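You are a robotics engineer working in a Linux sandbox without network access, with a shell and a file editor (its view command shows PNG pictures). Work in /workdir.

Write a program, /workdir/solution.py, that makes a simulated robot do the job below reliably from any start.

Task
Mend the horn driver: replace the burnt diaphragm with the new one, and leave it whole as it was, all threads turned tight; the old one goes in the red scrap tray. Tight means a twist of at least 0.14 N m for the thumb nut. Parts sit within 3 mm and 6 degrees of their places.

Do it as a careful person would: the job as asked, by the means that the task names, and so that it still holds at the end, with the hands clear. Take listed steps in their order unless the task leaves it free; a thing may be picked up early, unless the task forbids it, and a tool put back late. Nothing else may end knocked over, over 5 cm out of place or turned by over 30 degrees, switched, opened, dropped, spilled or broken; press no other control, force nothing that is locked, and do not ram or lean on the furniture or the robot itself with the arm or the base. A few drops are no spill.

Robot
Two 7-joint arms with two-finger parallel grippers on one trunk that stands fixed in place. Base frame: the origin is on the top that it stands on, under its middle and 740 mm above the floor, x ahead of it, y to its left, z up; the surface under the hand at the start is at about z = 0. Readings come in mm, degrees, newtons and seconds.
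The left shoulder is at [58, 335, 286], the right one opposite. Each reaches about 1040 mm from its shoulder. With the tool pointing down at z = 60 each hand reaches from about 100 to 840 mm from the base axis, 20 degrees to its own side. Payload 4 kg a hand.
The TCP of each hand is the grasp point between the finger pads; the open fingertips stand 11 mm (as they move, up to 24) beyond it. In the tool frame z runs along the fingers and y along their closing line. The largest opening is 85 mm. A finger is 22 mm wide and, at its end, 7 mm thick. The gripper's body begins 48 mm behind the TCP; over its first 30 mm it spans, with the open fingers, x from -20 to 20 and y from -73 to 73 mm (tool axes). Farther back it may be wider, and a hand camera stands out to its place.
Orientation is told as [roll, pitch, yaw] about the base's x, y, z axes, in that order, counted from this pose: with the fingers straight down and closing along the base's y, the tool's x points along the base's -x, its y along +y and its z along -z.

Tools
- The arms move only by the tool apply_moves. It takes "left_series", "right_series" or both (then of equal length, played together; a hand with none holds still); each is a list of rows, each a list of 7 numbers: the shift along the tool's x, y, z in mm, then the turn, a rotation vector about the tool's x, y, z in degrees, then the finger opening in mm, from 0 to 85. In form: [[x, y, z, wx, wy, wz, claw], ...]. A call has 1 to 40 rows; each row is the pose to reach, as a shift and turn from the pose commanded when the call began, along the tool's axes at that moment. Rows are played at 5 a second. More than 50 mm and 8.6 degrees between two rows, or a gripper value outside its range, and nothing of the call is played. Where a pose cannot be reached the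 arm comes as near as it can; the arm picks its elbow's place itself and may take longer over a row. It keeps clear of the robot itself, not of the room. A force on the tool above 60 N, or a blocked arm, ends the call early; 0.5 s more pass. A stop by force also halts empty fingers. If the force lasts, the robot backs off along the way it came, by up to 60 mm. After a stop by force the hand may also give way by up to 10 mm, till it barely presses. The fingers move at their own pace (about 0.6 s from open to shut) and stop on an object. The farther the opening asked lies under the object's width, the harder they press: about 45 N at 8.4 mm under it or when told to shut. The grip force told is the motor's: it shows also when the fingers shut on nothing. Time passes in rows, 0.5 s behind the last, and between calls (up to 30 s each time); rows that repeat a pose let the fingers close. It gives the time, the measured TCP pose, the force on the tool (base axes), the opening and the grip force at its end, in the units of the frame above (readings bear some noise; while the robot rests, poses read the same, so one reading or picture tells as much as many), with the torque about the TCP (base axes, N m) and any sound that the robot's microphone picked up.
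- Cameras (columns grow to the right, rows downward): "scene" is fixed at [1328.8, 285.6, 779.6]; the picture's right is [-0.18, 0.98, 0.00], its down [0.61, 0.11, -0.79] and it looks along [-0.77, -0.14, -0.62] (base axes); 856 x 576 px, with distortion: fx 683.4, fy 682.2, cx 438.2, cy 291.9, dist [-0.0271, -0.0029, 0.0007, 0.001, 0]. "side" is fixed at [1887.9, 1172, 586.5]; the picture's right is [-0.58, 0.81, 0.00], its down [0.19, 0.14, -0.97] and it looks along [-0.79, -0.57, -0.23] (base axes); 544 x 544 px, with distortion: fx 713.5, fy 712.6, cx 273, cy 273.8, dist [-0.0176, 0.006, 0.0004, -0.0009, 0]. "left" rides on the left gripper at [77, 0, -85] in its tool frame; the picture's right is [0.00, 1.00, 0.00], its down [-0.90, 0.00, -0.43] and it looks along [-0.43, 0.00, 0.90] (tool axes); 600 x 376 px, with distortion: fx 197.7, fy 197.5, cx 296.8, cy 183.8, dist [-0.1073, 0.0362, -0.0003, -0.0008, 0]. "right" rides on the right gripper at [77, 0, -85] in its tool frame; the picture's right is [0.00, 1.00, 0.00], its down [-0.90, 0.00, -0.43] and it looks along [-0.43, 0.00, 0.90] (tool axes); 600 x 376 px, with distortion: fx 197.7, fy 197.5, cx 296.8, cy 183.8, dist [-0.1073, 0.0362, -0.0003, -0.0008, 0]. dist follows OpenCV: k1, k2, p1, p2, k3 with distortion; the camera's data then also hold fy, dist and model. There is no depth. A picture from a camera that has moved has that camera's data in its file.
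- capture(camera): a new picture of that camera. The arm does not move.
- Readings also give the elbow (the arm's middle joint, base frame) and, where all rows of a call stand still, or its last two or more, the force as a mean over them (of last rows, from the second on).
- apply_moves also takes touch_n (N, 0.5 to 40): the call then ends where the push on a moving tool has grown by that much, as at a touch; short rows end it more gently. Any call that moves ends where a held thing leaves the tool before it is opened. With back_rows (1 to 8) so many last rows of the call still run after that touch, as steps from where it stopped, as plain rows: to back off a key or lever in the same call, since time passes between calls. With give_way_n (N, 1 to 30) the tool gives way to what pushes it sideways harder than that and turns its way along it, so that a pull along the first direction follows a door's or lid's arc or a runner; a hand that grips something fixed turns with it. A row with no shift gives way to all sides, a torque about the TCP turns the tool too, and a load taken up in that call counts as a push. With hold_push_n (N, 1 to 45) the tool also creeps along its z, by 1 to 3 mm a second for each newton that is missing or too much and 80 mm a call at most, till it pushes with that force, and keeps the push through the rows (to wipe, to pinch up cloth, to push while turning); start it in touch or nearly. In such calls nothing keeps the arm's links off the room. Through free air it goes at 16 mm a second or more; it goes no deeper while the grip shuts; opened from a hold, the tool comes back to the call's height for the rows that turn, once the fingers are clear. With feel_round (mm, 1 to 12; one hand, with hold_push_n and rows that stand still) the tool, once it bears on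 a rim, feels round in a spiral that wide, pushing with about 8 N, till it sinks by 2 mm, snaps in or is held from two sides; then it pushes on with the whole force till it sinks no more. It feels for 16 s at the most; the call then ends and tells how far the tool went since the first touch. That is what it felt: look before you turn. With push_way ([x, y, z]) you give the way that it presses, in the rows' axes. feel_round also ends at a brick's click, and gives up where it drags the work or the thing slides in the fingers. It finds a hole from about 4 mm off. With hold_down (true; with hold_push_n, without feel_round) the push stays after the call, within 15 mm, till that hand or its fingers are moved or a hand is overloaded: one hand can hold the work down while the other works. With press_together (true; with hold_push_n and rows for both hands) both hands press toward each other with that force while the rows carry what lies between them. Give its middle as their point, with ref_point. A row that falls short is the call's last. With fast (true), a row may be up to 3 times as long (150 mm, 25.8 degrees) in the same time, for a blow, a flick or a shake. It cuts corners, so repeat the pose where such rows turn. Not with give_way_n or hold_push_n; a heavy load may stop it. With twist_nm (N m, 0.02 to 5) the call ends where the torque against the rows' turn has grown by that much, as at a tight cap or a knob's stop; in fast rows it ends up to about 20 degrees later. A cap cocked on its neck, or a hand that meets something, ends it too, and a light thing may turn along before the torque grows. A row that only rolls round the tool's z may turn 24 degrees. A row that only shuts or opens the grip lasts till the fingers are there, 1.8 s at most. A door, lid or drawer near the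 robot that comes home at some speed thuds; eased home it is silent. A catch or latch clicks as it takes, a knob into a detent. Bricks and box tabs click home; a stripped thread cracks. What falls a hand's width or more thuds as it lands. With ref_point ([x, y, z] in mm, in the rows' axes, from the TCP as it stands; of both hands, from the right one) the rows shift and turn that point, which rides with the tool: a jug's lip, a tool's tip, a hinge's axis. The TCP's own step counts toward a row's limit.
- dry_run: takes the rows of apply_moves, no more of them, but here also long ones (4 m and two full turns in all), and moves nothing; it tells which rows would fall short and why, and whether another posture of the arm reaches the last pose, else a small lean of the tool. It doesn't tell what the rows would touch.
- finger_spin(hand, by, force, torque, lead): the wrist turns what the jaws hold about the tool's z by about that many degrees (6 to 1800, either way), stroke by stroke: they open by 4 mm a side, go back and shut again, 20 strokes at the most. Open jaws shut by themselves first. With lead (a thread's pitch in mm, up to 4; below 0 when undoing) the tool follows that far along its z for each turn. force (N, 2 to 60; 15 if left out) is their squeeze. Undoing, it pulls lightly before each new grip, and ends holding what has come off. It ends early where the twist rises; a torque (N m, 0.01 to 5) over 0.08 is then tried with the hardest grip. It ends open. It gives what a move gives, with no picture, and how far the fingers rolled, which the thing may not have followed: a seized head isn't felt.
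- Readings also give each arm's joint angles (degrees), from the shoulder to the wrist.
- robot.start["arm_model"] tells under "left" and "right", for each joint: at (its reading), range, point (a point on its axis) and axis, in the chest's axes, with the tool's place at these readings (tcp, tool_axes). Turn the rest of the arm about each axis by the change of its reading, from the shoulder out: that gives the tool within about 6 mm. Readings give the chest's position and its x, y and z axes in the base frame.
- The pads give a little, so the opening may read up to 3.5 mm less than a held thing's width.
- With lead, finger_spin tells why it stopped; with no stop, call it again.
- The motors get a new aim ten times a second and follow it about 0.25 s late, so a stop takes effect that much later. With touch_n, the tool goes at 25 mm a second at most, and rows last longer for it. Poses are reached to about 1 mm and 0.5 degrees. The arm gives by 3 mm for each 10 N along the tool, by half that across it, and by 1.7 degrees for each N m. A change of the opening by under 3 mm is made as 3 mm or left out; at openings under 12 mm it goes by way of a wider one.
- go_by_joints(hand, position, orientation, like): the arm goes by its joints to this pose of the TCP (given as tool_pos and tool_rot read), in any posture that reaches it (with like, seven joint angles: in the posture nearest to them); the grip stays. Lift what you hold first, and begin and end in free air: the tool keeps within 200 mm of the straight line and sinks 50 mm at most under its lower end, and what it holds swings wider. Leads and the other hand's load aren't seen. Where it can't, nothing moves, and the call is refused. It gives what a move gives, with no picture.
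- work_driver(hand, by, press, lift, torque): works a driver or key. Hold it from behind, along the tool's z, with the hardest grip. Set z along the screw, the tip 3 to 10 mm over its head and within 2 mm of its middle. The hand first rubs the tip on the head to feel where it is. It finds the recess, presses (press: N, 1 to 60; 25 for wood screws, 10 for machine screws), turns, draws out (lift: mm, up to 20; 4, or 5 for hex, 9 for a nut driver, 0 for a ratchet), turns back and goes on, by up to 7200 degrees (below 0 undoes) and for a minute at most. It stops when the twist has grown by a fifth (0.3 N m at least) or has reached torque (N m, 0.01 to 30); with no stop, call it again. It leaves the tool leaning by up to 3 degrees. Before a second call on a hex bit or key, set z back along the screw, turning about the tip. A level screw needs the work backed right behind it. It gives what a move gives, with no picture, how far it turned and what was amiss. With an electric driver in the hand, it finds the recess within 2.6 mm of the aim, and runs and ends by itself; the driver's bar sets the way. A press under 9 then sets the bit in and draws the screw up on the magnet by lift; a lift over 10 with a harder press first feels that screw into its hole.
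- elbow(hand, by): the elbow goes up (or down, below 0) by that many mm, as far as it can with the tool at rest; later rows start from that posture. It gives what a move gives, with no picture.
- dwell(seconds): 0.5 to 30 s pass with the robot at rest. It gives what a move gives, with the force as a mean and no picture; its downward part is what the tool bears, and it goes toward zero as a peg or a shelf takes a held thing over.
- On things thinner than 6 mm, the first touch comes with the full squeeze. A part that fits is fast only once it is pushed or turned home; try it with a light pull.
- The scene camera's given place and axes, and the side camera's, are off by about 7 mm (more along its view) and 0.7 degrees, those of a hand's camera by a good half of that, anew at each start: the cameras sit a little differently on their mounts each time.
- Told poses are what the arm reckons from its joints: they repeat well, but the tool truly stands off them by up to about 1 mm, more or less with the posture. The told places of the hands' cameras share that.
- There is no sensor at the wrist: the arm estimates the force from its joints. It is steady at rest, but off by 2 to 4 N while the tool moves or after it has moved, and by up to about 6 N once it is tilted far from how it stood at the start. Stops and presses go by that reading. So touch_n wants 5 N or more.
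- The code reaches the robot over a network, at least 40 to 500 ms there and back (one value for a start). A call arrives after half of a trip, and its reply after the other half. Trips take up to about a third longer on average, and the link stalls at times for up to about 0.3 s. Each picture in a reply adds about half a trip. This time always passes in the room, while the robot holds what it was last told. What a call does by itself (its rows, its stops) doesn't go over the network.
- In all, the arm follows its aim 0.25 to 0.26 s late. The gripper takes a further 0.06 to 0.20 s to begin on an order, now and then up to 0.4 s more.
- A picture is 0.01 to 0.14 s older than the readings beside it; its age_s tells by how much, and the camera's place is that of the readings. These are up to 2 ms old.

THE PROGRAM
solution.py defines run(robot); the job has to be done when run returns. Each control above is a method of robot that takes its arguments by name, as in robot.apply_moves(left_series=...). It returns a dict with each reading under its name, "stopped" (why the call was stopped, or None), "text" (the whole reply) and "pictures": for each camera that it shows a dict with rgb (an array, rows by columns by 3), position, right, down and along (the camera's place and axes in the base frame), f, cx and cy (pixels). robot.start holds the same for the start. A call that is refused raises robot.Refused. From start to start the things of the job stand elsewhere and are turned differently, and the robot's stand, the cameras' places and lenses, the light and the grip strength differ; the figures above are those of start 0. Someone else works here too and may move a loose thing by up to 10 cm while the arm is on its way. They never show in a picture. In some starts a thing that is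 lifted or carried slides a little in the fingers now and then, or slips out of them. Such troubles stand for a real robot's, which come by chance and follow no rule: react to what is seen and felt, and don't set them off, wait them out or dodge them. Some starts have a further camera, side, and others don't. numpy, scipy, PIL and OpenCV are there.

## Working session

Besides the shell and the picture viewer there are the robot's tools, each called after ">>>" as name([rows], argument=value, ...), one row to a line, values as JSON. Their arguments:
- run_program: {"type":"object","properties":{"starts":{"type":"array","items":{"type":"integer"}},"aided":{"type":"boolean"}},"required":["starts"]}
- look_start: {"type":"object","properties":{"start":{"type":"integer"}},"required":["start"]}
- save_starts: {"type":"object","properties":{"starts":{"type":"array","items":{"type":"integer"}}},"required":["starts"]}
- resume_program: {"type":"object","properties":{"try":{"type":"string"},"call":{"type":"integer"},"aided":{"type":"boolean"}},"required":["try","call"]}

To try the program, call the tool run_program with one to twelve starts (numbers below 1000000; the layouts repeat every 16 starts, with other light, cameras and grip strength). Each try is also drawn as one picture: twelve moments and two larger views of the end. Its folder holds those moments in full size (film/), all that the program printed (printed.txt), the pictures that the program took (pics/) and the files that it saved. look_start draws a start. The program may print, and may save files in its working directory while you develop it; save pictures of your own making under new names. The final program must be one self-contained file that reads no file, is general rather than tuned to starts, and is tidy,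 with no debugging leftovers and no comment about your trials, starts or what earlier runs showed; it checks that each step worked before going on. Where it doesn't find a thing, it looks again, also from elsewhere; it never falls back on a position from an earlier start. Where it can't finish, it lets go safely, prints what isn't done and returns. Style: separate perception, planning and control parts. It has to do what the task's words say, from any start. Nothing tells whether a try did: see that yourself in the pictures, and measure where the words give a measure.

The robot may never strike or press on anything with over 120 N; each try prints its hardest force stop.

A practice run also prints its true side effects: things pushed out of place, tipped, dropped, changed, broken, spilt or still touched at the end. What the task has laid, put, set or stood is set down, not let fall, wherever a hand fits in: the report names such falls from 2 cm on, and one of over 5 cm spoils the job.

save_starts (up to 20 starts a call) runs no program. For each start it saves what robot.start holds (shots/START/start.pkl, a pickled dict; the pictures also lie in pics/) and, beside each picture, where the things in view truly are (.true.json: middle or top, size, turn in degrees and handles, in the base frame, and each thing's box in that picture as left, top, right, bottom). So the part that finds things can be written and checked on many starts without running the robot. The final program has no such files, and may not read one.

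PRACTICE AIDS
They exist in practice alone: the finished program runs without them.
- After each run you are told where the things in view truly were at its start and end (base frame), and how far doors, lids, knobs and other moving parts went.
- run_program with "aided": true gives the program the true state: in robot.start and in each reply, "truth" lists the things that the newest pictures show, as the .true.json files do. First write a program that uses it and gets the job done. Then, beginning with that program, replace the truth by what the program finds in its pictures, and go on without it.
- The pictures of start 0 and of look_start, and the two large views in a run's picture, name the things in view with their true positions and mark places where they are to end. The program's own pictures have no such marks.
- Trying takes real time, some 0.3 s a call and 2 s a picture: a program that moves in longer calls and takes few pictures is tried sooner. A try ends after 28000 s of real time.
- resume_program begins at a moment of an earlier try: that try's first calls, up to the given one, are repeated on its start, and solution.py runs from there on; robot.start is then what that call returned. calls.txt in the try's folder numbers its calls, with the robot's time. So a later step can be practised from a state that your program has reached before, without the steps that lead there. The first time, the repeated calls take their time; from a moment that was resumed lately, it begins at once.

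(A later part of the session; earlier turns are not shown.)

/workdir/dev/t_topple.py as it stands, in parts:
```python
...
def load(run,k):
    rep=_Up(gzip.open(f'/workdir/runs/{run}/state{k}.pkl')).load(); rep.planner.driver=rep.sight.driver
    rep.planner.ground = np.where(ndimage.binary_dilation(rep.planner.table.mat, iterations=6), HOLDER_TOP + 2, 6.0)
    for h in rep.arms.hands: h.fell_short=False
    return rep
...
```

```bash
cd /workdir && cat src/d_planning.py
```

```text
# ======================================================================================
# Planning
# ======================================================================================

TRAVEL_HEIGHT = 380.0
FINGER_HALF_WIDTH = 11.0


@dataclass(eq=False)
class Part:
    """A thing of the job and where it was last seen."""
    name: str
    kind: Kind
    frame: Frame = None
    seat: Frame = None       # its place in the driver's frame
    seated: bool = False
    lost: bool = False       # fell or was not where expected: to be searched for
    found_anew: bool = False  # by a search, and not yet confirmed from close by
    turned: float = 0.0      # a seated nut: degrees from tight
    leads: tuple = ()        # further places where the survey saw its like, until it is confirmed

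    @property
    def toppled(self):
        return self.frame.tilt > 20

    @property
    def overturned(self):
        return self.frame.tilt > 135


@dataclass
class Goal:
    """Where a part is to go: the frames that will do (none: any free spot near), and who works there."""
    hand: 'Hand'
    near: np.ndarray
    targets: tuple = ()
    on_driver: bool = False

    def allows(self, hand, part):
        """Either hand may fit the cover or a diaphragm; all else is left to the goal's hand."""
        return hand is self.hand or (self.on_driver and part.kind is not NUT)


class Reach:
    """What one arm can reach with its elbow up."""
    NEAREST, FARTHEST, WRIST_BEND, WRIST_ROLL = 246.0, 728.0, 113.0, 152.0

    def __init__(self, model, chest):
        points = np.array(model['point'], float)
        self.shoulder = chest([*points[0, :2], points[1, 2]])
        self.upper, self.fore = length(points[3] - points[1]), length(points[5] - points[3])
        self.hand = length(np.array(model['tcp']) - points[5])

    def middle_yaw(self, point):
        """The yaw at which the wrist's roll is in the middle of its range."""
        return bearing(point - self.shoulder) - 180

    def strain(self, point):
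        """How far a point lies from the distance at which the arm works best."""
        return abs(span(point, self.shoulder) - 440)

    @property
    def parked(self):
        """The pose out at its own side in which the arm is in nobody's way."""
        place = [*(self.shoulder + polar(400, 60 * np.sign(self.shoulder[1])))[:2], TRAVEL_HEIGHT]
        return tool_pose(place, self.middle_yaw(place))

    def pose(self, frame):
        return pose_of(frame, self.middle_yaw(frame.p))

    def poses(self, frames, way):
        """Tool poses for holding a part in one way at each of the frames."""
        return np.array([self.pose(frame @ way) for frame in frames])

    def joints(self, poses):
        """Wrist and elbow points."""
        wrist = poses[..., :3] - self.hand * tool_axes(poses)[..., 2]
        out = wrist - self.shoulder
        distance = length(out)
        cosine = (self.upper ** 2 + distance ** 2 - self.fore ** 2) / (2 * self.upper * distance)
        rise = np.arcsin(out[..., 2] / distance) + np.arccos(np.clip(cosine, -1, 1))
        return wrist, self.shoulder + self.upper * polar(np.cos(rise), bearing(out), np.sin(rise))

    def links(self, pose):
        """Points along the arm, from the shoulder to the TCP."""
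        wrist, elbow = self.joints(pose[None])
        joints = [self.shoulder, elbow[0], wrist[0], pose[:3]]
        return np.concatenate([np.linspace(a, b, 6) for a, b in zip(joints, joints[1:])])

    def camera_over(self, point, yaw):
        """A pose at travel height with the camera above a point and the yaw near this one, or None."""
        poses = np.array([tool_pose([*(point + polar(77, turned))[:2], TRAVEL_HEIGHT], turned)
                          for turned in self.middle_yaw(point) + np.arange(-135, 136, 15)])
        poses = poses[self.margin(poses) > 5]
        return poses[np.argmin(np.abs(wrap(poses[:, 3] - yaw)))] if len(poses) else None

    def margin(self, poses):
        """How far inside the arm's limits each pose lies, in mm or degrees."""
        axes = tool_axes(poses)
        wrist, elbow = self.joints(poses)
        forearm = (wrist - elbow) / length(wrist - elbow)[:, None]
        distance = length(wrist - self.shoulder)
        bend = np.degrees(np.arccos(np.clip((forearm * axes[..., 2]).sum(1), -1, 1)))
        roll = poses[:, 3] - self.middle_yaw(wrist)
        hinge = np.cross(axes[..., 2], forearm)
        true_roll = np.degrees(np.arctan2((hinge * axes[..., 0]).sum(1), (hinge * axes[..., 1]).sum(1)))
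        leaning = length(poses[:, 4:]) > 5
        twisted = np.abs(wrap(-true_roll - roll)) * leaning
        roll = roll + wrap(-true_roll - roll) * leaning
        return np.min([distance - self.NEAREST, self.FARTHEST - distance, 2 * (self.WRIST_BEND - bend),
                       self.WRIST_ROLL - np.abs(roll), 75 - twisted, np.where(leaning, bend - 20, 99)], 0)


def hand_spheres(opening):
    """Spheres round fingers, gripper, wrist and camera, in the tool frame: x, y, z and radius."""
    tip, half = fingertip(opening), opening / 2
    pairs = [(-6, half + 3.5, tip - 5, 5), (6, half + 3.5, tip - 5, 5), (0, half + 4, tip - 20, 12),
             (0, half + 12, tip - 42, 16), (0, half / 2 + 32, -50, 21), (0, 30, -75, 25), (76, 25, -88, 26)]
    column = [(0, 0, z, 46) for z in (-115, -155, -195, -235)] + [(0, 0, -300, 55), (76, 0, -88, 26)]
    return np.array(pairs + [(x, -y, z, r) for x, y, z, r in pairs] + column, float)


def part_spheres(kind, hold):
    points = np.concatenate([one.rim(np.arange(0, 360, 30), one.foot) for one in kind.rounds])
    return np.column_stack([hold(points), np.zeros(len(points))])


def grip(kind, yaw, lean=0.0):
    """The tool's frame in an upright part's frame, for a grip that leans about the closing line."""
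    axes = turn(yaw * UP) @ turn([0, lean, 0]) @ TOOL_DOWN
    tip = fingertip(kind.width)
    tip_height = max(kind.grip_height - tip, kind.ledge + 2 + FINGER_HALF_WIDTH * abs(axes[2, 0]))
    past_axis = polar(max(abs(lean) - 35, 0) / 5, bearing(axes[:, 2]))
    return Frame(tip_height * UP + past_axis - tip * axes[:, 2], axes)


def loose_nut_grips(frame):
    """Ways to take a nut however it rests: across its head and, if it lies, also by its two ends.
    A leaning hand takes it a little off centre, to keep away from what stands beside it."""
    floor, heading = frame(NUT.corners)[:, 2].min(), bearing(frame.R[:, 2])
    if 45 < frame.tilt < 135:
        choices = [*product([NUT.middle], heading + np.array([0, 180]), range(-45, 46, 15), [0.0]),
                   *product([NUT.height / 2 * UP], heading + np.array([90, 270]), (0, 25, -25), [0.16])]
    else:
        choices = product([NUT.middle], range(0, 360, 20), (0, 20, -20, 32, -32), [0.2 if frame.tilt < 45 else -0.1])
    ways = []
    for point, yaw, lean, aside in choices:
        axes = turn(yaw * UP) @ turn([0, lean, 0]) @ TOOL_DOWN
        aim = frame(point) + polar(aside * lean, yaw)
        tip_height = max(aim[2] - 7, floor + 2 + FINGER_HALF_WIDTH * abs(axes[2, 0]))
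        to_tip = (tip_height - aim[2]) / axes[2, 2]
        ways.append(frame.inverse() @ Frame(aim + (to_tip - fingertip(NUT.width)) * axes[:, 2], axes))
    return ways


def squared(kind, way, target):
    """Where a round part's turn about its own axis doesn't matter, a grip across it may as well
    close along its y and point to its x."""
    if (kind is not NUT and target.tilt < 45) or abs(way.R[2, 1]) > 0.7:
        return way
    way = Frame.upright([0, 0, 0], 90 - bearing(way.R[:, 1])) @ way
    return way if way.R[0, 2] > -0.01 else Frame.upright([0, 0, 0], 180) @ way


def grips(part, driver, for_driver):
    """Ways to take a part. Where a disc lies on the driver or is to go there, the fingers have to
    be upright and between the studs."""
    kind = part.kind
    if kind is NUT:
        return [grip(kind, yaw) for yaw in range(0, 360, 15)] if for_driver else loose_nut_grips(part.frame)
    if span(part.frame.p, driver.frame.p) < 25 and not part.toppled:
        twist = wrap(driver.frame.yaw - part.frame.yaw, 60)
        return [grip(kind, twist + yaw) for yaw in range(30, 360, 60) if abs(twist) < 8 or not for_driver]
    if for_driver or (kind is COVER and not part.toppled):
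        return [grip(kind, yaw) for yaw in range(30, 360, 60)]
    leans = np.array((6, 11, 16, 23, 31) + ((64, 70) if part.overturned else (42,) if part.toppled else ()))
    upper_side = kind.resting(INVERTED * part.overturned)
    return [upper_side @ grip(kind, yaw, lean) for yaw in range(0, 360, 15) for lean in (0, *leans, *-leans)]


class Planner:
    """Knows what stands where, and chooses poses, routes and free spots."""
    ROOMY, TIGHT, FINE = 25.0, 4.0, 35.5

    def __init__(self, table, hands, parts):
        self.table, self.hands, self.parts, self.driver = table, hands, parts, parts[0]
        self.levels = np.arange(5.0, 420.0, 15.0)
        self.ground = np.where(ndimage.binary_dilation(table.mat, iterations=6), HOLDER_TOP + 2, 6.0)
        self.surveyed, self.kept = {}, []

    def chart(self, *parts):
        """Map the obstacles: all that the survey saw standing, except these parts where they are."""
        table = self.table
        self.surveyed.update({part: part.frame.p for part in parts})
        known = np.any([span(table.cells, place) < part.kind.radius + 30
                        for part, place in self.surveyed.items()], 0)
        self.heights = heights = np.where(known, 0, table.heights)
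        for column in [hand.reach.shoulder for hand in self.hands] + [np.zeros(3)]:
            heights[span(table.cells, column) < 130] = 0
            heights[span(table.cells, column) < 52] = 330
        self.distance = ndimage.distance_transform_edt(heights[..., None] < self.levels,
                                                       sampling=(table.STEP, table.STEP, 15)) - 3
        bare = (table.wood | ndimage.binary_dilation(known, iterations=3)) & table.extent & ~table.mat
        self.elbow_room = table.STEP * ndimage.distance_transform_edt(bare & (heights == 0))

    def block(self, place, radius):
        """Keep free spots away from a place that turned out to be taken."""
        self.elbow_room = np.minimum(self.elbow_room, span(self.table.cells, place) - radius)

    def clearance(self, hand, poses, opening, ignore=(), load=None, at_once=False):
        """For each pose, the least distance of the hand and its load from all that stands about.
        The other arm counts as parked unless the move is to be made at once."""
        spheres = hand_spheres(opening)
        fingers = spheres[:, 3] <= 12
        if load is not None:
            spheres = np.concatenate([spheres, part_spheres(load.kind, hand.hold)])
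        points = poses[:, None, :3] + np.einsum('nij,kj->nki', tool_axes(poses), spheres[:, :3])
        wrist, elbow = hand.reach.joints(poses)
        points = np.concatenate([points] + [(wrist + k * (elbow - wrist))[:, None] for k in (0.25, 0.5)], 1)
        radii = np.concatenate([spheres[:, 3], [46, 46]])
        index = (points - [*self.table.cells[0, 0, :2], self.levels[0]]) / [self.table.STEP, self.table.STEP, 15]
        gap = ndimage.map_coordinates(self.distance, np.moveaxis(index, -1, 0), order=1, mode='nearest')
        gap += np.maximum(points[..., 2] - self.levels[-1], 0)
        body = np.flatnonzero(~fingers)
        gap[:, body] = np.minimum(gap[:, body], points[:, body, 2] - self.table.at(self.ground, points[:, body]))
        for part in self.parts:
            if part not in ignore and part is not load and not part.lost:
                centre, radius, top = self.bulk(part)
                gap = np.minimum(gap, np.hypot(np.maximum(span(points, centre) - radius, 0),
                                               np.maximum(points[..., 2] - top, 0)))
        for other in self.hands:
            if other is not hand:
                links = other.reach.links(other.pose if at_once else other.reach.parked)
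                gap = np.minimum(gap, KDTree(links).query(points)[0] - 60)
        return (gap - radii).min(1)

    @staticmethod
    def bulk(part):
        """Middle, radius and top of an upright cylinder round a part."""
        corners = part.frame(part.kind.corners)
        centre = corners.mean(0)
        radius = 74 if part.kind is TRAY else span(corners, centre).max()
        return centre, radius, max(corners[:, 2].max(), STUD_TOP * (part.kind is OPEN_DRIVER))

    def merit(self, hand, poses, opening, ignore=(), load=None, least_room=TIGHT):
        """How good each pose is by room, reach and lean; minus infinity where it won't do."""
        room, margin = self.clearance(hand, poses, opening, ignore, load), hand.reach.margin(poses)
        merit = np.minimum(room, self.ROOMY) + 0.7 * np.minimum(margin, 15) - 0.5 * length(poses[:, 4:])
        rise = np.abs(tool_axes(poses)[:, 2])
        over_table = poses[:, 2] - rise @ [FINGER_HALF_WIDTH, opening / 2, fingertip(opening)]
        return np.where((room > least_room) & (margin > 0) & (over_table > -2), merit, -np.inf)

    def best(self, hand, poses, opening, ignore=(), load=None, cost=0.0):
        """The best of the poses, a near one if several are as good, and its merit."""
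        poses = np.array(poses)
        merit = self.merit(hand, poses, opening, ignore, load) - cost - 0.03 * np.abs(poses[:, 3] - hand.pose[3])
        return poses[np.argmax(merit)], merit.max()

    def viewpoint(self, hand, point, back, height, yaw):
        """A pose that looks down on a point from back mm behind it, if possible at this yaw."""
        inward = polar(1, bearing(hand.reach.shoulder - point))
        poses, costs = [], []
        for turned in np.append(hand.reach.middle_yaw(point) + np.arange(-150, 151, 15), yaw):
            sideways = polar(1, turned + 90) * np.sign(polar(1, turned + 90) @ inward + 1e-9)
            for higher, farther, aside in product((0, 25, 60, 120, 200), (0, 35), (0, 40, 80, -40)):
                place = point + polar(back + farther, turned) + aside * sideways
                poses.append(tool_pose([*place[:2], height + higher], turned))
                costs.append(0.25 * abs(turned - yaw) + 0.2 * higher + 0.25 * farther + 0.2 * abs(aside))
        pose, merit = self.best(hand, poses, hand.claw, load=hand.load, cost=np.array(costs))
        if not np.isfinite(merit):
            raise Trouble(f'the {hand.side} hand has no place to look at {np.round(point)} from')
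        return pose

    def beneath(self, part, *places):
        """The part, and the things that it sits on or in at these places."""
        return [part] + [other for other in self.parts if other.kind is not NUT and any(
            span(place, other.frame.p) < other.kind.radius + 5 for place in places)]

    def put_pose(self, hand, targets):
        """The best tool pose that has the hand's load at one of the target frames; None if none."""
        part = hand.load
        poses = hand.reach.poses(targets, squared(part.kind, hand.hold.inverse(), targets[0]))
        pose, merit = self.best(hand, poses, part.kind.gap, self.beneath(part, targets[0].p))
        return pose if np.isfinite(merit) else None

    def serves(self, hand, goal):
        """Whether a hand can put its load at the goal as it holds it."""
        upright = hand.hold.R[2, 2] < -0.99
        if hand.load.kind is DIAPHRAGM:
            upright = upright and abs(wrap(bearing(hand.hold.R[0]) - 30, 60)) < 8
        return ((upright or not goal.on_driver) and goal.allows(hand, hand.load)
                and self.put_pose(hand, goal.targets) is not None)

    def transfer(self, part, hand, ways, targets, least_room):
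        """The best pose for a hand to take a part in so that it can put it at one of the targets,
        and the merit of that."""
        if not ways or not targets:
            return None, -np.inf
        picks = np.array([hand.reach.pose(part.frame @ way) for way in ways])
        merits = (self.merit(hand, picks, part.kind.gap, self.beneath(part, part.frame.p), least_room=least_room)
                  - 0.02 * np.abs(picks[:, 3] - hand.pose[3]))
        best, total = None, -np.inf
        for k in np.argsort(-merits):
            if merits[k] + self.FINE <= total + 1 or merits[k] == -np.inf:
                break
            puts = hand.reach.poses(targets, squared(part.kind, ways[k], targets[0]))
            merit = (self.merit(hand, puts, part.kind.gap, self.beneath(part, targets[0].p))
                     - 0.01 * np.abs(puts[:, 3] - picks[k, 3])).max()
            if merits[k] + merit > total:
                best, total = picks[k], merits[k] + merit
        return best, total

    def stopovers(self, part, hands, near):
        """Sets of frames to put a part down at, the best set first. A toppled part that can't be
        turned upward at once is put where the next move can do so."""
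        spots = self.free_spots(part, hands, near, 14 if part.toppled else 3)
        stops = [Frame.upright(place, yaw) for place in spots for yaw in range(0, 360, 30)]
        turned = [stop @ part.kind.resting(part.kind.tipping[0]) for stop in stops] if part.overturned else stops
        yield turned
        if stops and (part.overturned or part.toppled and part.kind is NUT):
            yield self._leading_to(turned, part, stops)

    def _leading_to(self, targets, part, stops):
        """Frames at the stops for a part as it rests now, from which it is easily taken to a target."""
        kind, posture = part.kind, part.kind.resting(part.frame.tilt)
        frames = [stop @ posture for stop in stops]
        merits = np.full(len(frames), -np.inf)
        for hand, way in product(self.hands, grips(replace(part, frame=posture), self.driver, False)[:20]):
            puts = hand.reach.poses(targets, squared(kind, way, targets[0]))
            put = self.merit(hand, puts, kind.gap, [part]).max()
            if np.isfinite(put):
                merits = np.maximum(merits, put + self.merit(hand, hand.reach.poses(frames, way), kind.gap, [part]))
        if part.overturned:
            merits = np.repeat(merits.reshape(-1, 12).max(1), 12)
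        return [frame for frame, merit in zip(frames, merits) if merit > merits.max() - 15]

    def next_move(self, part, goal, busy, fussy):
        """Who takes a part in which pose, and whether it can go straight to its goal from there.
        The map of obstacles errs on the safe side, so a cramped part gets less room step by step.
        The pose is None where nothing will do."""
        for least_room in (self.TIGHT, -3, -12):
            merit, hand, pose, direct = max(self._moves(part, goal, busy, fussy, least_room), key=lambda move: move[0])
            note('move', part.name, hand.side, merit, direct, pose, least_room)
            if np.isfinite(merit):
                return hand, pose, direct
        return min(self.hands, key=lambda hand: hand.reach.strain(part.frame.p)), None, False

    def _moves(self, part, goal, busy, fussy, least_room):
        """Merit, hand, pose and directness of the moves to choose from. If fussy, a stopover is
        preferred to a cramped direct move."""
        moves = []
        for hand in self.hands:
            if goal.targets and goal.allows(hand, part) and not part.toppled:
                ways = grips(part, self.driver, goal.on_driver)
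                pose, merit = self.transfer(part, hand, ways, goal.targets, least_room)
                moves.append((merit + 10 * (hand is busy) + (22 if fussy else 1000), hand, pose, True))
        for hand in self.hands:
            if any(move[0] > 2 * self.FINE + 10 for move in moves):
                break
            for rank, stops in enumerate(self.stopovers(part, {hand, goal.hand}, goal.near)):
                pose, merit = self.transfer(part, hand, grips(part, self.driver, False), stops, least_room)
                merit += 15 - 200 * rank - 0.02 * span(part.frame.p, hand.reach.shoulder)
                moves.append((merit, hand, pose, False))
                if np.isfinite(merit):
                    break
        return moves

    def sector(self, hand, nut):
        """The yaws (low, high) between which a hand can turn a nut on its stud, and their merit."""
        point = (self.driver.frame @ nut.seat)(NUT.grip_height * UP)
        ignore = self.beneath(nut, point)
        yaws = hand.reach.middle_yaw(point) + np.arange(-130, 131, 10)
        merits = self.merit(hand, np.array([tool_pose(point, yaw) for yaw in yaws]), NUT.gap, ignore)
        options = [(merits[i:i + steps + 1].min() + 0.6 * steps - 0.02 * abs(yaws[i] + 5 * steps - yaws.mean()),
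                    yaws[i], yaws[i + steps]) for steps in (19, 14, 9, 5) for i in range(len(yaws) - steps)]
        merit, low, high = max(options)
        return low, high, merit - 0.01 * hand.reach.strain(point)

    def free_spots(self, part, hands, near, count=3):
        """Spots of bare table for a part, roomy, within all these hands' reach and close to near."""
        cells = self.table.cells[::3, ::3].reshape(-1, 3)
        room = self.table.at(self.elbow_room, cells) - part.kind.radius
        cells, room = cells[room > 20], room[room > 20]
        score = np.minimum(room, 80) - 0.3 * span(cells, near) + np.minimum(span(cells, (0, 0)) - 270, 0)
        for hand in hands:
            distance = span(cells, hand.reach.shoulder)
            inside = np.minimum(distance - 245, 705 - distance)
            score = score + np.where(inside > 0, 0.5 * np.minimum(inside, 90), -np.inf)
        for other in self.parts:
            if other is not part and not other.lost:
                centre, radius, _ = self.bulk(other)
                apart = span(cells, centre) - radius - part.kind.radius
                score = score + np.where(apart > 30, np.minimum(apart - 60, 0), -np.inf)
        for kind, place in self.kept:
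            if kind is not part.kind:
                score = score + 3 * np.minimum(span(cells, place) - kind.radius - part.kind.radius - 50, 0)
        spots = []
        while len(spots) < count and np.isfinite(score).any():
            spots.append(cells[np.argmax(score)])
            score[span(cells, spots[-1]) < 70] = -np.inf
        return spots

    def keep_spot(self, part, hands, near):
        """Keep the best free spot for a part that will need it later."""
        self.kept += [(part.kind, place) for place in self.free_spots(part, hands, near, 1)]

    def route(self, hand, goal):
        """Waypoints from the hand's pose to the goal: as low and as short as is safe."""
        for wanted in (15, 5):
            router = Router(self, hand, goal, wanted)
            way = router.straight() or router.round_about()
            if way:
                return way
        raise Hindered(f'the {hand.side} hand has no free way to {np.round(goal[:3])}')


class Router:
    """Finds a way for one move that keeps the wanted distance, except close to its two ends."""
    BATCH, CLEAR_HEIGHT = 80, 135.0

    def __init__(self, planner, hand, goal, wanted):
        self.planner, self.hand, self.wanted = planner, hand, wanted
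        self.ends = np.array([hand.pose, goal])
        self.room_at_ends = self._room(self.ends)
        self.slack = min(0, hand.reach.margin(self.ends).min()) - 3

    def _room(self, poses):
        return self.planner.clearance(self.hand, poses, self.hand.claw, load=self.hand.load, at_once=True)

    def _free(self, poses):
        away = np.array([span(poses, end) + 1.5 * np.abs(poses[:, 3] - end[3]) for end in self.ends])
        needed = np.minimum(self.wanted, (self.room_at_ends[:, None] - 2 + 0.25 * away).min(0))
        return (self.hand.reach.margin(poses) >= self.slack) & (self._room(poses) >= needed)

    def _free_legs(self, starts, ends):
        starts, ends = np.broadcast_arrays(np.atleast_2d(starts), np.atleast_2d(ends))
        free = np.ones(len(starts), bool)
        for share in np.array_split(np.linspace(0, 1, 30), 1 + len(starts) // 40):
            poses = starts[free] + share[:, None, None] * (ends - starts)[free]
            if free.any():
                free[free] = self._free(poses.reshape(-1, 6)).reshape(len(share), -1).all(0)
        return free

    def _cost(self, starts, ends):
        change = ends - starts
        climb = np.maximum(change[..., 2], 0) * (3 if self.hand.load else 0.5)
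        return length(change[..., :3]) + 0.4 * np.abs(change[..., 3]) + climb

    def straight(self):
        """In one leg, or up, across and down."""
        start, goal = self.ends
        top = self.ends[:, 2].max()
        for middle in [[]] + [[raised(end, top + by - end[2]) for end in self.ends] for by in (0, 25, 60)]:
            way = np.array([start, *middle, goal])
            if self._free_legs(way[:-1], way[1:]).all():
                return list(way[1:])
        return None

    def round_about(self):
        """Up over the parts, by one or two points of a lattice, and down again."""
        first, last = (raised(end, max(self.CLEAR_HEIGHT - end[2], 0)) for end in self.ends)
        first, last = (up if self._free_legs(end, up)[0] else end for end, up in zip(self.ends, (first, last)))
        vias = np.array([tool_pose(place + z * UP, yaw)
                         for place in grid((140, 740), (-640, 640), 60).reshape(-1, 3)
                         for z in (self.CLEAR_HEIGHT, 240, TRAVEL_HEIGHT)
                         for yaw in (first[3], last[3], self.hand.reach.middle_yaw(place))])
        vias = vias[self._free(vias)]
        vias = vias[np.argsort(self._cost(first, vias) + self._cost(vias, last))]
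        outward, homeward = np.zeros((0, 6)), np.zeros((0, 6))
        for k in range(0, len(vias), self.BATCH):
            batch = vias[k:k + self.BATCH]
            out, home = self._free_legs(first, batch), self._free_legs(batch, last)
            if (out & home).any():
                return [first, batch[out & home][0], last, self.ends[1]]
            outward, homeward = np.concatenate([outward, batch[out]]), np.concatenate([homeward, batch[home]])
            a, b = np.repeat(outward, len(homeward), 0), np.tile(homeward, (len(outward), 1))
            order = np.argsort(self._cost(first, a) + self._cost(a, b) + self._cost(b, last))
            order = order[::1 + len(order) // (3 * self.BATCH)]
            joined = order[self._free_legs(a[order], b[order])] if len(order) else order
            if len(joined):
                return [first, a[joined[0]], b[joined[0]], last, self.ends[1]]
        return None
```

```bash
cd /workdir && cat src/e_control.py; cat dev/lib.py; cat dev/lq.sh dev/lg.sh; cat src/z_hooks.py
```

```text
# ======================================================================================
# Control
# ======================================================================================

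HOVER = 30.0  # how far above its working pose a hand comes and goes


class Link:
    """The robot and its newest readings."""

    def __init__(self, robot):
        self.robot, self.readings = robot, robot.start

    def call(self, control, **arguments):
        """Run a control; returns why it was stopped, or None."""
        try:
            self.readings = getattr(self.robot, control)(**arguments)
        except self.robot.Refused as refusal:
            raise Hindered(f'{control} was refused: {refusal}') from None
        return self.readings['stopped']


class Hand:
    """One arm with its gripper and camera."""
    ROW_SHIFT, ROW_TURN, ROW_ROLL, TOUCH, SQUEEZE = 45.0, 8.2, 23.9, 6.0, 8.8

    def __init__(self, link, side):
        self.link, self.side = link, side
        start = link.readings
        chest = Frame(np.array(start['chest position'], float), np.array(start['chest axes'], float).T)
        self.reach = Reach(start['arm_model'][side], chest)
        self.sign = np.sign(self.reach.shoulder[1])
        self.camera = None
        self.claw = min(85.0, self.opening)
        self.load, self.hold = None, None  # the held part and its frame in the tool
        self.firm = True                   # whether the load still sits as it was taken
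        self.fell_short = False

    def read(self, name):
        return np.array(self.link.readings[f'{self.side}_{name}'], float)

    @property
    def opening(self):
        return float(self.read('opening'))

    @property
    def frame(self):
        angles = Rotation.from_euler('xyz', self.read('tool_rot'), degrees=True)
        return Frame(self.read('tool_pos'), angles.as_matrix() @ TOOL_DOWN)

    @property
    def pose(self):
        frame = self.frame
        return pose_of(frame, self.reach.middle_yaw(frame.p) - self.sign * self.read('joint angles')[6])

    @property
    def load_frame(self):
        return self.frame @ self.hold

    @property
    def strayed(self):
        """Whether the arm has drifted into a posture in which its joints run into their ends."""
        return self.fell_short or (not self.load and abs(self.read('joint angles')[2]) > 90)

    def view(self):
        picture = self.link.robot.capture(camera=self.side)['pictures'][self.side]
        if self.camera is None:
            self.camera = Camera(picture, self.frame)
        return View(picture, self.camera, self.frame, self.opening)

    def play(self, rows, **options):
        """Play rows, and check that the load is still there. Returns why it stopped, or None."""
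        series = [[float(value) for value in row] for row in rows]
        stopped = self.link.call('apply_moves', **{f'{self.side}_series': series}, **options)
        if self.load and self.opening < self.load.kind.width_in(self.hold) - 5:
            part, self.load = self.load, None
            part.frame, part.lost = self.load_frame, True
            raise Trouble(f'the {part.name} slipped out of the fingers')
        return stopped

    def follow(self, waypoints, step=ROW_SHIFT, settle=2, correct=True, **options):
        """Go straight from waypoint to waypoint; a near miss is corrected once.
        Returns why it stopped, or None."""
        poses, last = [], self.pose
        for waypoint in waypoints:
            if length(waypoint - last) > 0.05:
                poses += [*between([last, waypoint], step, self.ROW_TURN), waypoint]
            last = waypoint
        poses += [last] * settle
        base = self.frame
        for first in range(0, len(poses), 40):
            frames = [base.inverse() @ tool_frame(pose) for pose in poses[first:first + 40]]
            stopped = self.play([[*f.p, *rotvec(f.R), self.claw] for f in frames], **options)
            if stopped:
                return stopped
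            base = base @ frames[-1]
            miss = max(length(self.frame.p - base.p) / 10, length(rotvec(self.frame.R.T @ base.R)) / 6)
            if 1 < miss < 2.5 and correct:
                return self.follow(poses[first + len(frames) - 1:], step, settle, False, **options)
            if miss > 1:
                self.fell_short = True
                raise Hindered(f'the {self.side} hand fell short of {np.round(base.p)}')
        return None

    def go(self, waypoints, settle=2):
        stopped = self.follow(waypoints, settle=settle)
        if stopped:
            raise Hindered(f'the {self.side} hand was stopped on its way: {stopped}')

    def shift(self, vector, step, settle=0, **options):
        """Move by a vector (base axes) from the commanded pose. Returns why it stopped, or None."""
        count = int(np.clip(np.ceil(length(vector) / step), 1, 40 - settle))
        local = self.frame.R.T @ vector
        shares = [*np.arange(1, count + 1) / count] + [1] * settle
        return self.play([[*(local * share), 0, 0, 0, self.claw] for share in shares], **options)

    def jaws(self, opening):
        self.claw = float(np.clip(opening, 0, 85))
        self.play([[0, 0, 0, 0, 0, 0, self.claw]] * 2)

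    def feels(self, width):
        """Whether the fingers have stopped at this width."""
        return abs(self.opening - width) < 2.5

    def take_on(self, part):
        """Count the part between the fingers as the load; shutting them has centred it."""
        self.load, self.hold, self.firm = part, self.frame.inverse() @ part.frame, True
        self.hold.p[1] -= self.hold(part.kind.height / 2 * UP)[1]

    def let_go(self):
        """Open the fingers a little and rise off the part."""
        self.load = None
        self.jaws(self.opening + 11)
        self.shift(HOVER * UP, 10, settle=1)

    def raise_elbow(self):
        """Bring the elbow back up where the wrist's turns have let it wander."""
        ideal = self.reach.joints(self.pose[None])[1][0]
        if length(ideal - self.read('elbow')) > 70:
            self.link.call('elbow', hand=self.side, by=float(ideal[2] - self.read('elbow')[2] + 15))
            note('elbow', ideal, self.read('elbow'))

    def straighten(self):
        """Go by the joints to the parked pose, in the plain posture with the elbow up."""
        parked = self.reach.parked
        like = [-self.sign * bearing(parked[:3] - self.reach.shoulder), 10, 0, 80, 0, 90, 0]
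        self.link.call('go_by_joints', hand=self.side, position=parked[:3].tolist(),
                       orientation=[0.0, 0.0, float(wrap(parked[3]))], like=[float(angle) for angle in like])
        self.fell_short = False
        note('straighten', self.pose, self.read('joint angles'))

    def sink_onto(self, pose, point=(0, 0, 0), within=0.8):
        """Come down to a pose, and again with a correction while a point of the tool misses its
        place. Returns False if the tool met something on the way."""
        goal = tool_frame(pose)(point)
        if self.follow([pose], step=5, touch_n=self.TOUCH + 2):
            return False
        for _ in range(2):
            miss = (goal - self.frame(point)) * [1, 1, 0]
            note('sink', miss)
            if length(miss) < within:
                break
            rows = [self.frame.R.T @ (miss + z * UP) for z in (4, 8, 8, 4, 0, 0, 0)]
            self.play([[*row, 0, 0, 0, self.claw] for row in rows])
        return True

    def touch_down(self, height, early):
        """Go down until the tool bears on something, which is expected at this height of the TCP
        or up to early mm above it."""
        if self.pose[2] > height + early + 2:
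            self.shift((height + early - self.pose[2]) * UP, 5, touch_n=self.TOUCH + 2)
        for _ in range(3):
            before = self.pose[2]
            stopped = self.shift((height - 6 - before) * UP, 1.6, settle=1, touch_n=self.TOUCH)
            note('touch', stopped, self.pose[2] - height, self.read('force'))
            if not stopped or self.pose[2] < height + 1.5 or before - self.pose[2] < 1:
                return

    def feel_for_hole(self):
        self.play([[0, 0, 0, 0, 0, 0, self.claw]] * 3, hold_push_n=8, feel_round=3)

    def comes_free(self):
        """Pull lightly and see whether the tool rises; a part that holds is left as it was."""
        height, pull = self.frame.p[2], 6.5
        stopped = self.shift(pull * UP, 1.3, settle=1, touch_n=self.TOUCH)
        rise = self.frame.p[2] - height
        note('pull', stopped, rise, self.read('force'))
        if not stopped and rise > pull / 2:
            return True
        self.shift(-(rise if stopped else pull) * UP, 3, settle=1)
        return False

    def roll(self, angle, rate=ROW_ROLL, **options):
        """Turn the tool about its axis (above 0: clockwise from above). Returns why it stopped."""
        steps = np.linspace(0, angle, int(np.ceil(abs(angle) / rate)) + 1)[1:]
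        return self.play([[0, 0, 0, 0, 0, step, self.claw] for step in steps], **options)

    def spin(self, angle, torque):
        """Turn the gripped nut clockwise until it holds a torque; the fingers end open.
        Returns whether it held."""
        stopped = self.link.call('finger_spin', hand=self.side, by=float(angle), force=20,
                                 torque=float(torque), lead=PITCH)
        self.claw = self.opening
        return 'twist' in (stopped or '')

    def regrip(self, angle, rise, kind):
        """Open a little, roll back by an angle, follow the thread by rise and shut again."""
        wide, opening = kind.width + 9, kind.width - self.SQUEEZE
        steps = np.linspace(0, angle, int(np.ceil(abs(angle) / self.ROW_ROLL)) + 1)
        rows = [[0, 0, 0, 0, 0, step, wide] for step in steps]
        self.claw = opening
        return self.play(rows + [[0, 0, -rise, 0, 0, angle, claw] for claw in (wide, opening)])


class Arms:
    """Both hands, moved one at a time along planned routes."""
    SURVEY = {'right': ((330, -60, -10), (540, -80, -90), (580, -330, -90), (620, -330, -270), (350, -420, -180)),
              'left': ((300, 620, -90), (440, 380, -180), (560, 170, -270), (300, 130, -300))}

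    def __init__(self, robot):
        link = Link(robot)
        self.hands = [Hand(link, 'right'), Hand(link, 'left')]
        self.planner, self.busy = None, None

    def survey_poses(self, hand):
        return [tool_pose((x, y, TRAVEL_HEIGHT), yaw) for x, y, yaw in self.SURVEY[hand.side]]

    def holder(self, part):
        return next((hand for hand in self.hands if hand.load is part), None)

    def move(self, hand, pose):
        for other in sorted(self.hands, key=lambda other: other is hand):
            if other is not hand or hand.strayed:
                self.park(other)
        self.busy = hand
        hand.go(self.planner.route(hand, pose))

    def park(self, hand):
        """Take a hand out of the way, and set the arm's posture right there."""
        parked = hand.reach.parked
        if span(hand.pose, parked) > 30:
            with suppress(Hindered):
                hand.go(self.planner.route(hand, parked))
                hand.raise_elbow()
        if hand.strayed or span(hand.pose, parked) > 30:
            hand.shift((TRAVEL_HEIGHT - hand.pose[2]) * UP, 30, settle=1)
            if hand.pose[2] < TRAVEL_HEIGHT - 40:
                raise Trouble(f'the {hand.side} hand cannot get out of the way')
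            hand.straighten()

    def withdraw(self):
        """Get the busy hand off whatever it was at; it keeps its load only if that comes along."""
        hand = self.busy
        if hand is None or hand.pose[2] > 150:
            return
        if hand.load and hand.shift(HOVER * UP, 5, touch_n=12):
            hand.load.frame, hand.load = hand.load_frame, None
        if not hand.load:
            hand.jaws(max(hand.claw, hand.opening + 9))
            hand.shift(HOVER * UP, 10, settle=1)
import sys,time,pickle; sys.path.insert(0,'/workdir/dev')
from data import *
import os
exec(''.join(open(f'/workdir/src/{n}.py').read() for n in ('a_geometry','b_parts','c_perception','d_planning','e_control','f_job','z_dev') if os.path.exists(f'/workdir/src/{n}.py')))
ECHO=True
def build(d):
    cams={s:Camera(d['views']['start_'+s]['pic'],Frame(d['views']['start_'+s]['p'],d['views']['start_'+s]['R'])) for s in ('left','right')}
    V={k:View(v['pic'],cams[v['side']],Frame(v['p'],v['R']),85) for k,v in d['views'].items()}
    S=[k for k in V if k[-1].isdigit() or k.startswith('start')]
    for s in cams: cams[s].learn_wood([V[k] for k in S if s in k])
    return cams,V,S
def draw(view, rounds, frame, scale=4, half=60, centre=None, reach=2.5):
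    c=view.project(frame([0,0,10]) if centre is None else centre).astype(int)
    im=cv2.resize(np.uint8(view.rgb)[...,::-1],None,fx=scale,fy=scale,interpolation=cv2.INTER_CUBIC)
    for one,pts,t,o in outline(rounds,frame.inverse()(view.eye.p)):
        if len(pts):
          for p,s in zip(view.project(frame(pts)),view.shows(frame(pts))):
            if s: cv2.circle(im,tuple(np.int32((p+.5)*scale)),1,(0,255,0),-1)
    im=cv2.copyMakeBorder(im,*[half*scale]*4,cv2.BORDER_CONSTANT)
    c=np.clip(c,0,[599,375])
    return im[c[1]*scale:(c[1]+2*half)*scale,c[0]*scale:(c[0]+2*half)*scale]
def sheet(ims,cols,name='/tmp/a.png'):
    ims=list(ims)
    while len(ims)%cols: ims.append(ims[0]*0)
    cv2.imwrite(name,np.vstack([np.hstack(ims[i:i+cols]) for i in range(0,len(ims),cols)]))
def views_of(run):
    out=[]
    for d in pickle.load(open(f'/workdir/runs/{run}/views.pkl','rb')):
        pic=dict(d['pic']); pic['rgb']=cv2.imdecode(pic['rgb'],1); tool=Frame(d['p'],d['R'])
        cam=Camera(pic,tool); cam.mount=Frame(*d['mount']); cam.wood=d['wood']; cam.calibrated=d['calibrated']
        v=View(pic,cam,tool,d['opening']); v.d=d; v.side=d['side']; v.hold=d['hold'] and Frame(*d['hold']); v.load=d['load']; out.append(v)
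    for v in out:
        if v.camera.wood is None: v.camera.wood=next((w.camera.wood for w in out if w.side==v.side and w.camera.wood is not None),None)
    return out
#!/bin/bash
bash dev/lg.sh $1 "undo|sink|turner|view|TOUCH| touch | bare |tighten|pull|state|elbow|measure|shows nut${2:+|$2}" 250 | sed -E 's/np.float64//g; s/(\.[0-9])[0-9]\b/\1/g' | cut -c1-${3:-130}
#!/bin/bash
# usage: lg.sh run_dir [exclude regex]
sed -E 's/stopped in row ([0-9]+) \((left|right) hand\): the force on the tool changed by as much as was asked[^[]*got/TOUCH\1/; s/-0\.0\b/0/g; s/\.0\b//g; s/, /,/g' runs/$1/log.txt | grep -Ev "${2:- view | undo |#[0-9]+ apply_moves TOUCH| sink | elbow | bare }" | cut -c1-${3:-190}

import pickle as _pickle, traceback as _tb
_VIEWS = []
def _truth(r):
    return '; '.join(f"{t['name'][:9]} {t.get('centre') or t.get('top')} {t.get('yaw')}".replace('.0','') for t in r.get('truth') or [] if t['name'][:5] not in ('teal ',) and 'leaflet' not in t['name'])
_call = Link.call
def _logged_call(self, control, **a):
    _CLOCK[0] = lambda: self.readings['t']
    s = _call(self, control, **a); _N[0] += 1
    txt = self.readings.get('text', '')
    if s or 'sound' in txt or 'short' in txt: note('   #%d' % _N[0], control, s, ' | '.join(l for l in txt.splitlines() if not re.match(r'(left|right|chest|t:)', l))[:260])
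    return s
import re
_N = [0]
Link.call = _logged_call
def _view(self):
    r = self.link.robot.capture(camera=self.side); picture = r['pictures'][self.side]; _N[0] += 1
    if self.camera is None: self.camera = Camera(picture, self.frame)
    note('   #%d view %d' % (_N[0], len(_VIEWS)), self.side, self.pose[:4].round(), 'j3', self.read('joint angles')[2].round(), _truth(r))
    _VIEWS.append(dict(pic={k: (cv2.imencode('.png', v)[1] if k == 'rgb' else v) for k, v in picture.items()}, p=self.frame.p, R=self.frame.R, side=self.side, opening=self.opening,
                       mount=(self.camera.mount.p, self.camera.mount.R), wood=self.camera.wood, calibrated=self.camera.calibrated, truth=r.get('truth'),
                       load=self.load and self.load.name, hold=self.load and (self.hold.p.copy(), self.hold.R.copy())))
    return View(picture, self.camera, self.frame, self.opening)
Hand.view = _view
_run = run
def run(robot):
    try: _run(robot)
    except Exception: note(_tb.format_exc()); raise
    finally:
        _pickle.dump(_VIEWS, open('views.pkl', 'wb')); print('t', _CLOCK[0]())

import io as _io, os as _os
class _Pk(_pickle.Pickler):
    def persistent_id(self, o):
        if o is _ROBOT[0]: return 'robot'
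        if isinstance(o, (type, Kind)):
            for k in ('NUT','COVER','DIAPHRAGM','TRAY','OPEN_DRIVER'):
                if o is globals()[k]: return k
            if isinstance(o, type) and globals().get(o.__name__) is o and o.__module__ == Frame.__module__: return o.__name__
        return None
    def reducer_override(self, o):
        if isinstance(o, Table):
            return _copyreg._reconstructor, (Table, object, None), {k: v for k, v in o.__dict__.items() if k != 'views'}
        if isinstance(o, Link):
            return _copyreg._reconstructor, (Link, object, None), dict(robot=o.robot, readings={k: v for k, v in o.readings.items() if k != 'pictures'})
        return NotImplemented
class _Up(_pickle.Unpickler):
    def persistent_load(self, k): return _ROBOT[0] if k == 'robot' else globals()[k]
import copyreg as _copyreg, gzip as _gzip
_ROBOT = [None]
_attempt = Repair.attempt
def _saving_attempt(self, step, part):
    k = [s[1:] for s in self.steps()].index((step, part)) if (step, part) != (self.scrap, self.sight.old) or not self.sight.new.seated else 12
    self._n = _N[0]
    with _gzip.open(f'state{k}.pkl', 'wb', 1) as f: _Pk(f).dump(self)
    return _attempt(self, step, part)
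Repair.attempt = _saving_attempt
_run2 = run
def run(robot):
    _ROBOT[0] = robot
    if globals().get('RESUME'):
        folder, k = RESUME
        rep = _Up(_gzip.open(f'/workdir/runs/{folder}/state{k}.pkl')).load(); _N[0] = rep._n
        _steps = Repair.steps; first = [True]
        def steps(self):
            s = _steps(self)
            if first: first.pop(); return s[k:globals().get('UNTIL')]
            return s
        Repair.steps = steps
        Arms.__init__ = lambda self, robot: None
        Repair.__init__ = lambda self, arms: self.__dict__.update(rep.__dict__)
        _CLOCK[0] = lambda: rep.arms.hands[0].link.readings['t']
    _run2(robot)
```

```bash
cd /workdir && ls runs | tr '\n' ' '; grep -B3 "measure.* scrap tray" runs/021_start29/log.txt | cut -c1-330; du -sh runs; df -h /workdir | tail -1; python3 - <<'E'
import pickle
d=pickle.load(open('/workdir/runs/021_start29/views.pkl','rb'))
print(d[39]['truth'])
E
```

```text
002_start0 003_start0 004_start0 005_start0 006_start0 007_start0 008_start1 008_start10 008_start12 008_start4 009_start0 009_start11 009_start13 009_start14 009_start15 009_start2 009_start3 009_start5 009_start6 009_start7 009_start8 009_start9 010_start0 010_start10 010_start13 010_start14 011_start0 011_start12 011_start14 011_start4 012_start10 012_start11 012_start12 012_start4 013_start10 014_start1 014_start2 014_start3 014_start5 014_start6 014_start7 014_start8 014_start9 015_start1 016_start1 017_start1 018_start1 019_start1 020_start1 021_start16 021_start17 021_start18 021_start19 021_start20 021_start21 021_start26 021_start27 021_start28 021_start29 021_start30 021_start31 022_start22 022_start23 022_start24 022_start25 022_start28 022_start32 022_start33 022_start36 022_start43 022_start46 023_start28 024_start28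   590.0 grasp burnt diaphragm 49.5 37.4
  597.6    #227 view 38 right [704.0, -113.0, 133.0, -180.0] j3 -40.0 horn driv [420, 349, 34] 123; new diaph [691, -216, 27] -1; driver ba [335, 520, 10] 119; thumb nut [306, 399, 14] -159; thumb nut [530, 580, 14] -145; thumb nut [455, 550, 14] -107; burnt dia [704, -113, 113] -78; red scrap [813, -107, 15] -1; scrap tra [813,
  597.6 held diaphragm [-1.16, 0.01, 25.99] [0.02, -0.3, 0.01] [0.0, 0.05, 1.98] 0.94
  597.6 unmeasured scrap tray [804.6, -107.4, 15.0] 0.85 None
  599.6    #229 view 39 right [705.0, -110.0, 136.0, -179.0] j3 -40.0 horn driv [420, 349, 34] 123; new diaph [691, -216, 27] -1; driver ba [335, 520, 10] 119; thumb nut [306, 399, 14] -159; thumb nut [530, 580, 14] -145; thumb nut [455, 550, 14] -107; burnt dia [705, -110, 116] -77; red scrap [813, -107, 15] -1; scrap tra [813,
  599.6 held diaphragm [-1.14, -0.29, 25.99] [-0.01, -0.0, 0.02] [-0.0, 0.05, -0.07] 0.93
  599.6 measure scrap tray [805.53, -100.54, 15.0] 89.03 0.84 89.0 0.65
--
  606.4 touch stopped in row 11 (right hand): the force on the tool changed by as much as was asked; the commanded pose now lies on the row's line, as far along as the tool got 1.07 [2.0, -1.2, 0.9]
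  606.4 down burnt diaphragm 1.07 [2.0, -1.2, 0.9]
  611.6    #236 view 40 right [706.0, -131.0, 136.0, -163.0] j3 -39.0 horn driv [420, 349, 34] 123; new diaph [691, -216, 27] -1; driver ba [335, 520, 10] 119; thumb nut [306, 399, 14] -159; thumb nut [530, 580, 14] -145; thumb nut [455, 550, 14] -107; burnt dia [806, -97, 23] -76; red scrap [812, -104, 15] -1; scrap tra [812, -
  611.6 measure scrap tray [812.48, -104.43, 15.0] 179.13 0.62 177.03 1.0
--
 1241.2 STEP check the tray
 1241.2    state 12.0 call 451.0
 1250.1    #454 view 66 right [711.0, -134.0, 134.0, -163.0] j3 -48.0 horn driv [420, 349, 34] 123; new diaph [420, 349, 59] 123; driver ba [420, 349, 61] 124; thumb nut [385, 326, 71] -179; thumb nut [458, 330, 71] -175; thumb nut [418, 391, 71] 55; burnt dia [806, -97, 23] -76; red scrap [812, -104, 15] -1; scrap tra [812, -10
 1250.1 measure scrap tray [812.63, -104.51, 15.0] 179.08 0.62 179.13 1.0
4.3G	runs
/dev/vda        252G  5.8G   76G   8% /
[{'name': 'horn driver', 'centre': [420.0, 349.0, 34.0], 'size': [115.0, 115.0, 67.0], 'yaw': 123.0, 'tilt': 0, 'foot_top_z': [0.0, 67.0]}, {'name': 'new diaphragm', 'centre': [691.0, -216.0, 27.0], 'size': [50.0, 50.0, 13.0], 'yaw': -1.0, 'tilt': 0, 'foot_top_z': [20.0, 33.0]}, {'name': 'driver back cover', 'centre': [335.0, 520.0, 10.0], 'size': [104.0, 104.0, 19.0], 'yaw': 119.0, 'tilt': 0, 'foot_top_z': [0.0, 19.0]}, {'name': 'thumb nut', 'centre': [306.0, 399.0, 14.0], 'size': [22.0, 22.0, 28.0], 'yaw': -159.0, 'tilt': 0, 'foot_top_z': [0.0, 28.0]}, {'name': 'thumb nut', 'centre': [530.0, 580.0, 14.0], 'size': [22.0, 22.0, 28.0], 'yaw': -145.0, 'tilt': 0, 'foot_top_z': [0.0, 28.0]}, {'name': 'thumb nut', 'centre': [455.0, 550.0, 14.0], 'size': [22.0, 22.0, 28.0], 'yaw': -107.0, 'tilt': 0, 'foot_top_z': [0.0, 28.0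]}, {'name': 'burnt diaphragm', 'centre': [705.0, -110.0, 116.0], 'size': [50.0, 50.0, 13.0], 'yaw': -77.0, 'tilt': 16, 'foot_top_z': [102.0, 131.0]}, {'name': 'red scrap tray', 'top': [813.0, -107.0, 15.0], 'size': [104.0, 90.0], 'yaw': -1.0}, {'name': 'scrap tray', 'centre': [813.0, -107.0, 24.0], 'size': [115.0, 100.0, 24.0], 'yaw': -1.0, 'tilt': 0, 'foot_top_z': [12.0, 36.0]}, {'name': 'horn driver work board', 'centre': [532.0, -154.0, 10.0], 'size': [740.0, 300.0, 20.0], 'yaw': -1.0, 'tilt': 0, 'foot_top_z': [0.0, 20.0]}, {'name': 'horn driver leaflet', 'centre': [515.0, 139.0, 133.0], 'size': [420.0, 193.0, 265.0], 'yaw': -5.0, 'tilt': 0, 'foot_top_z': [0.0, 265.0]}]
```

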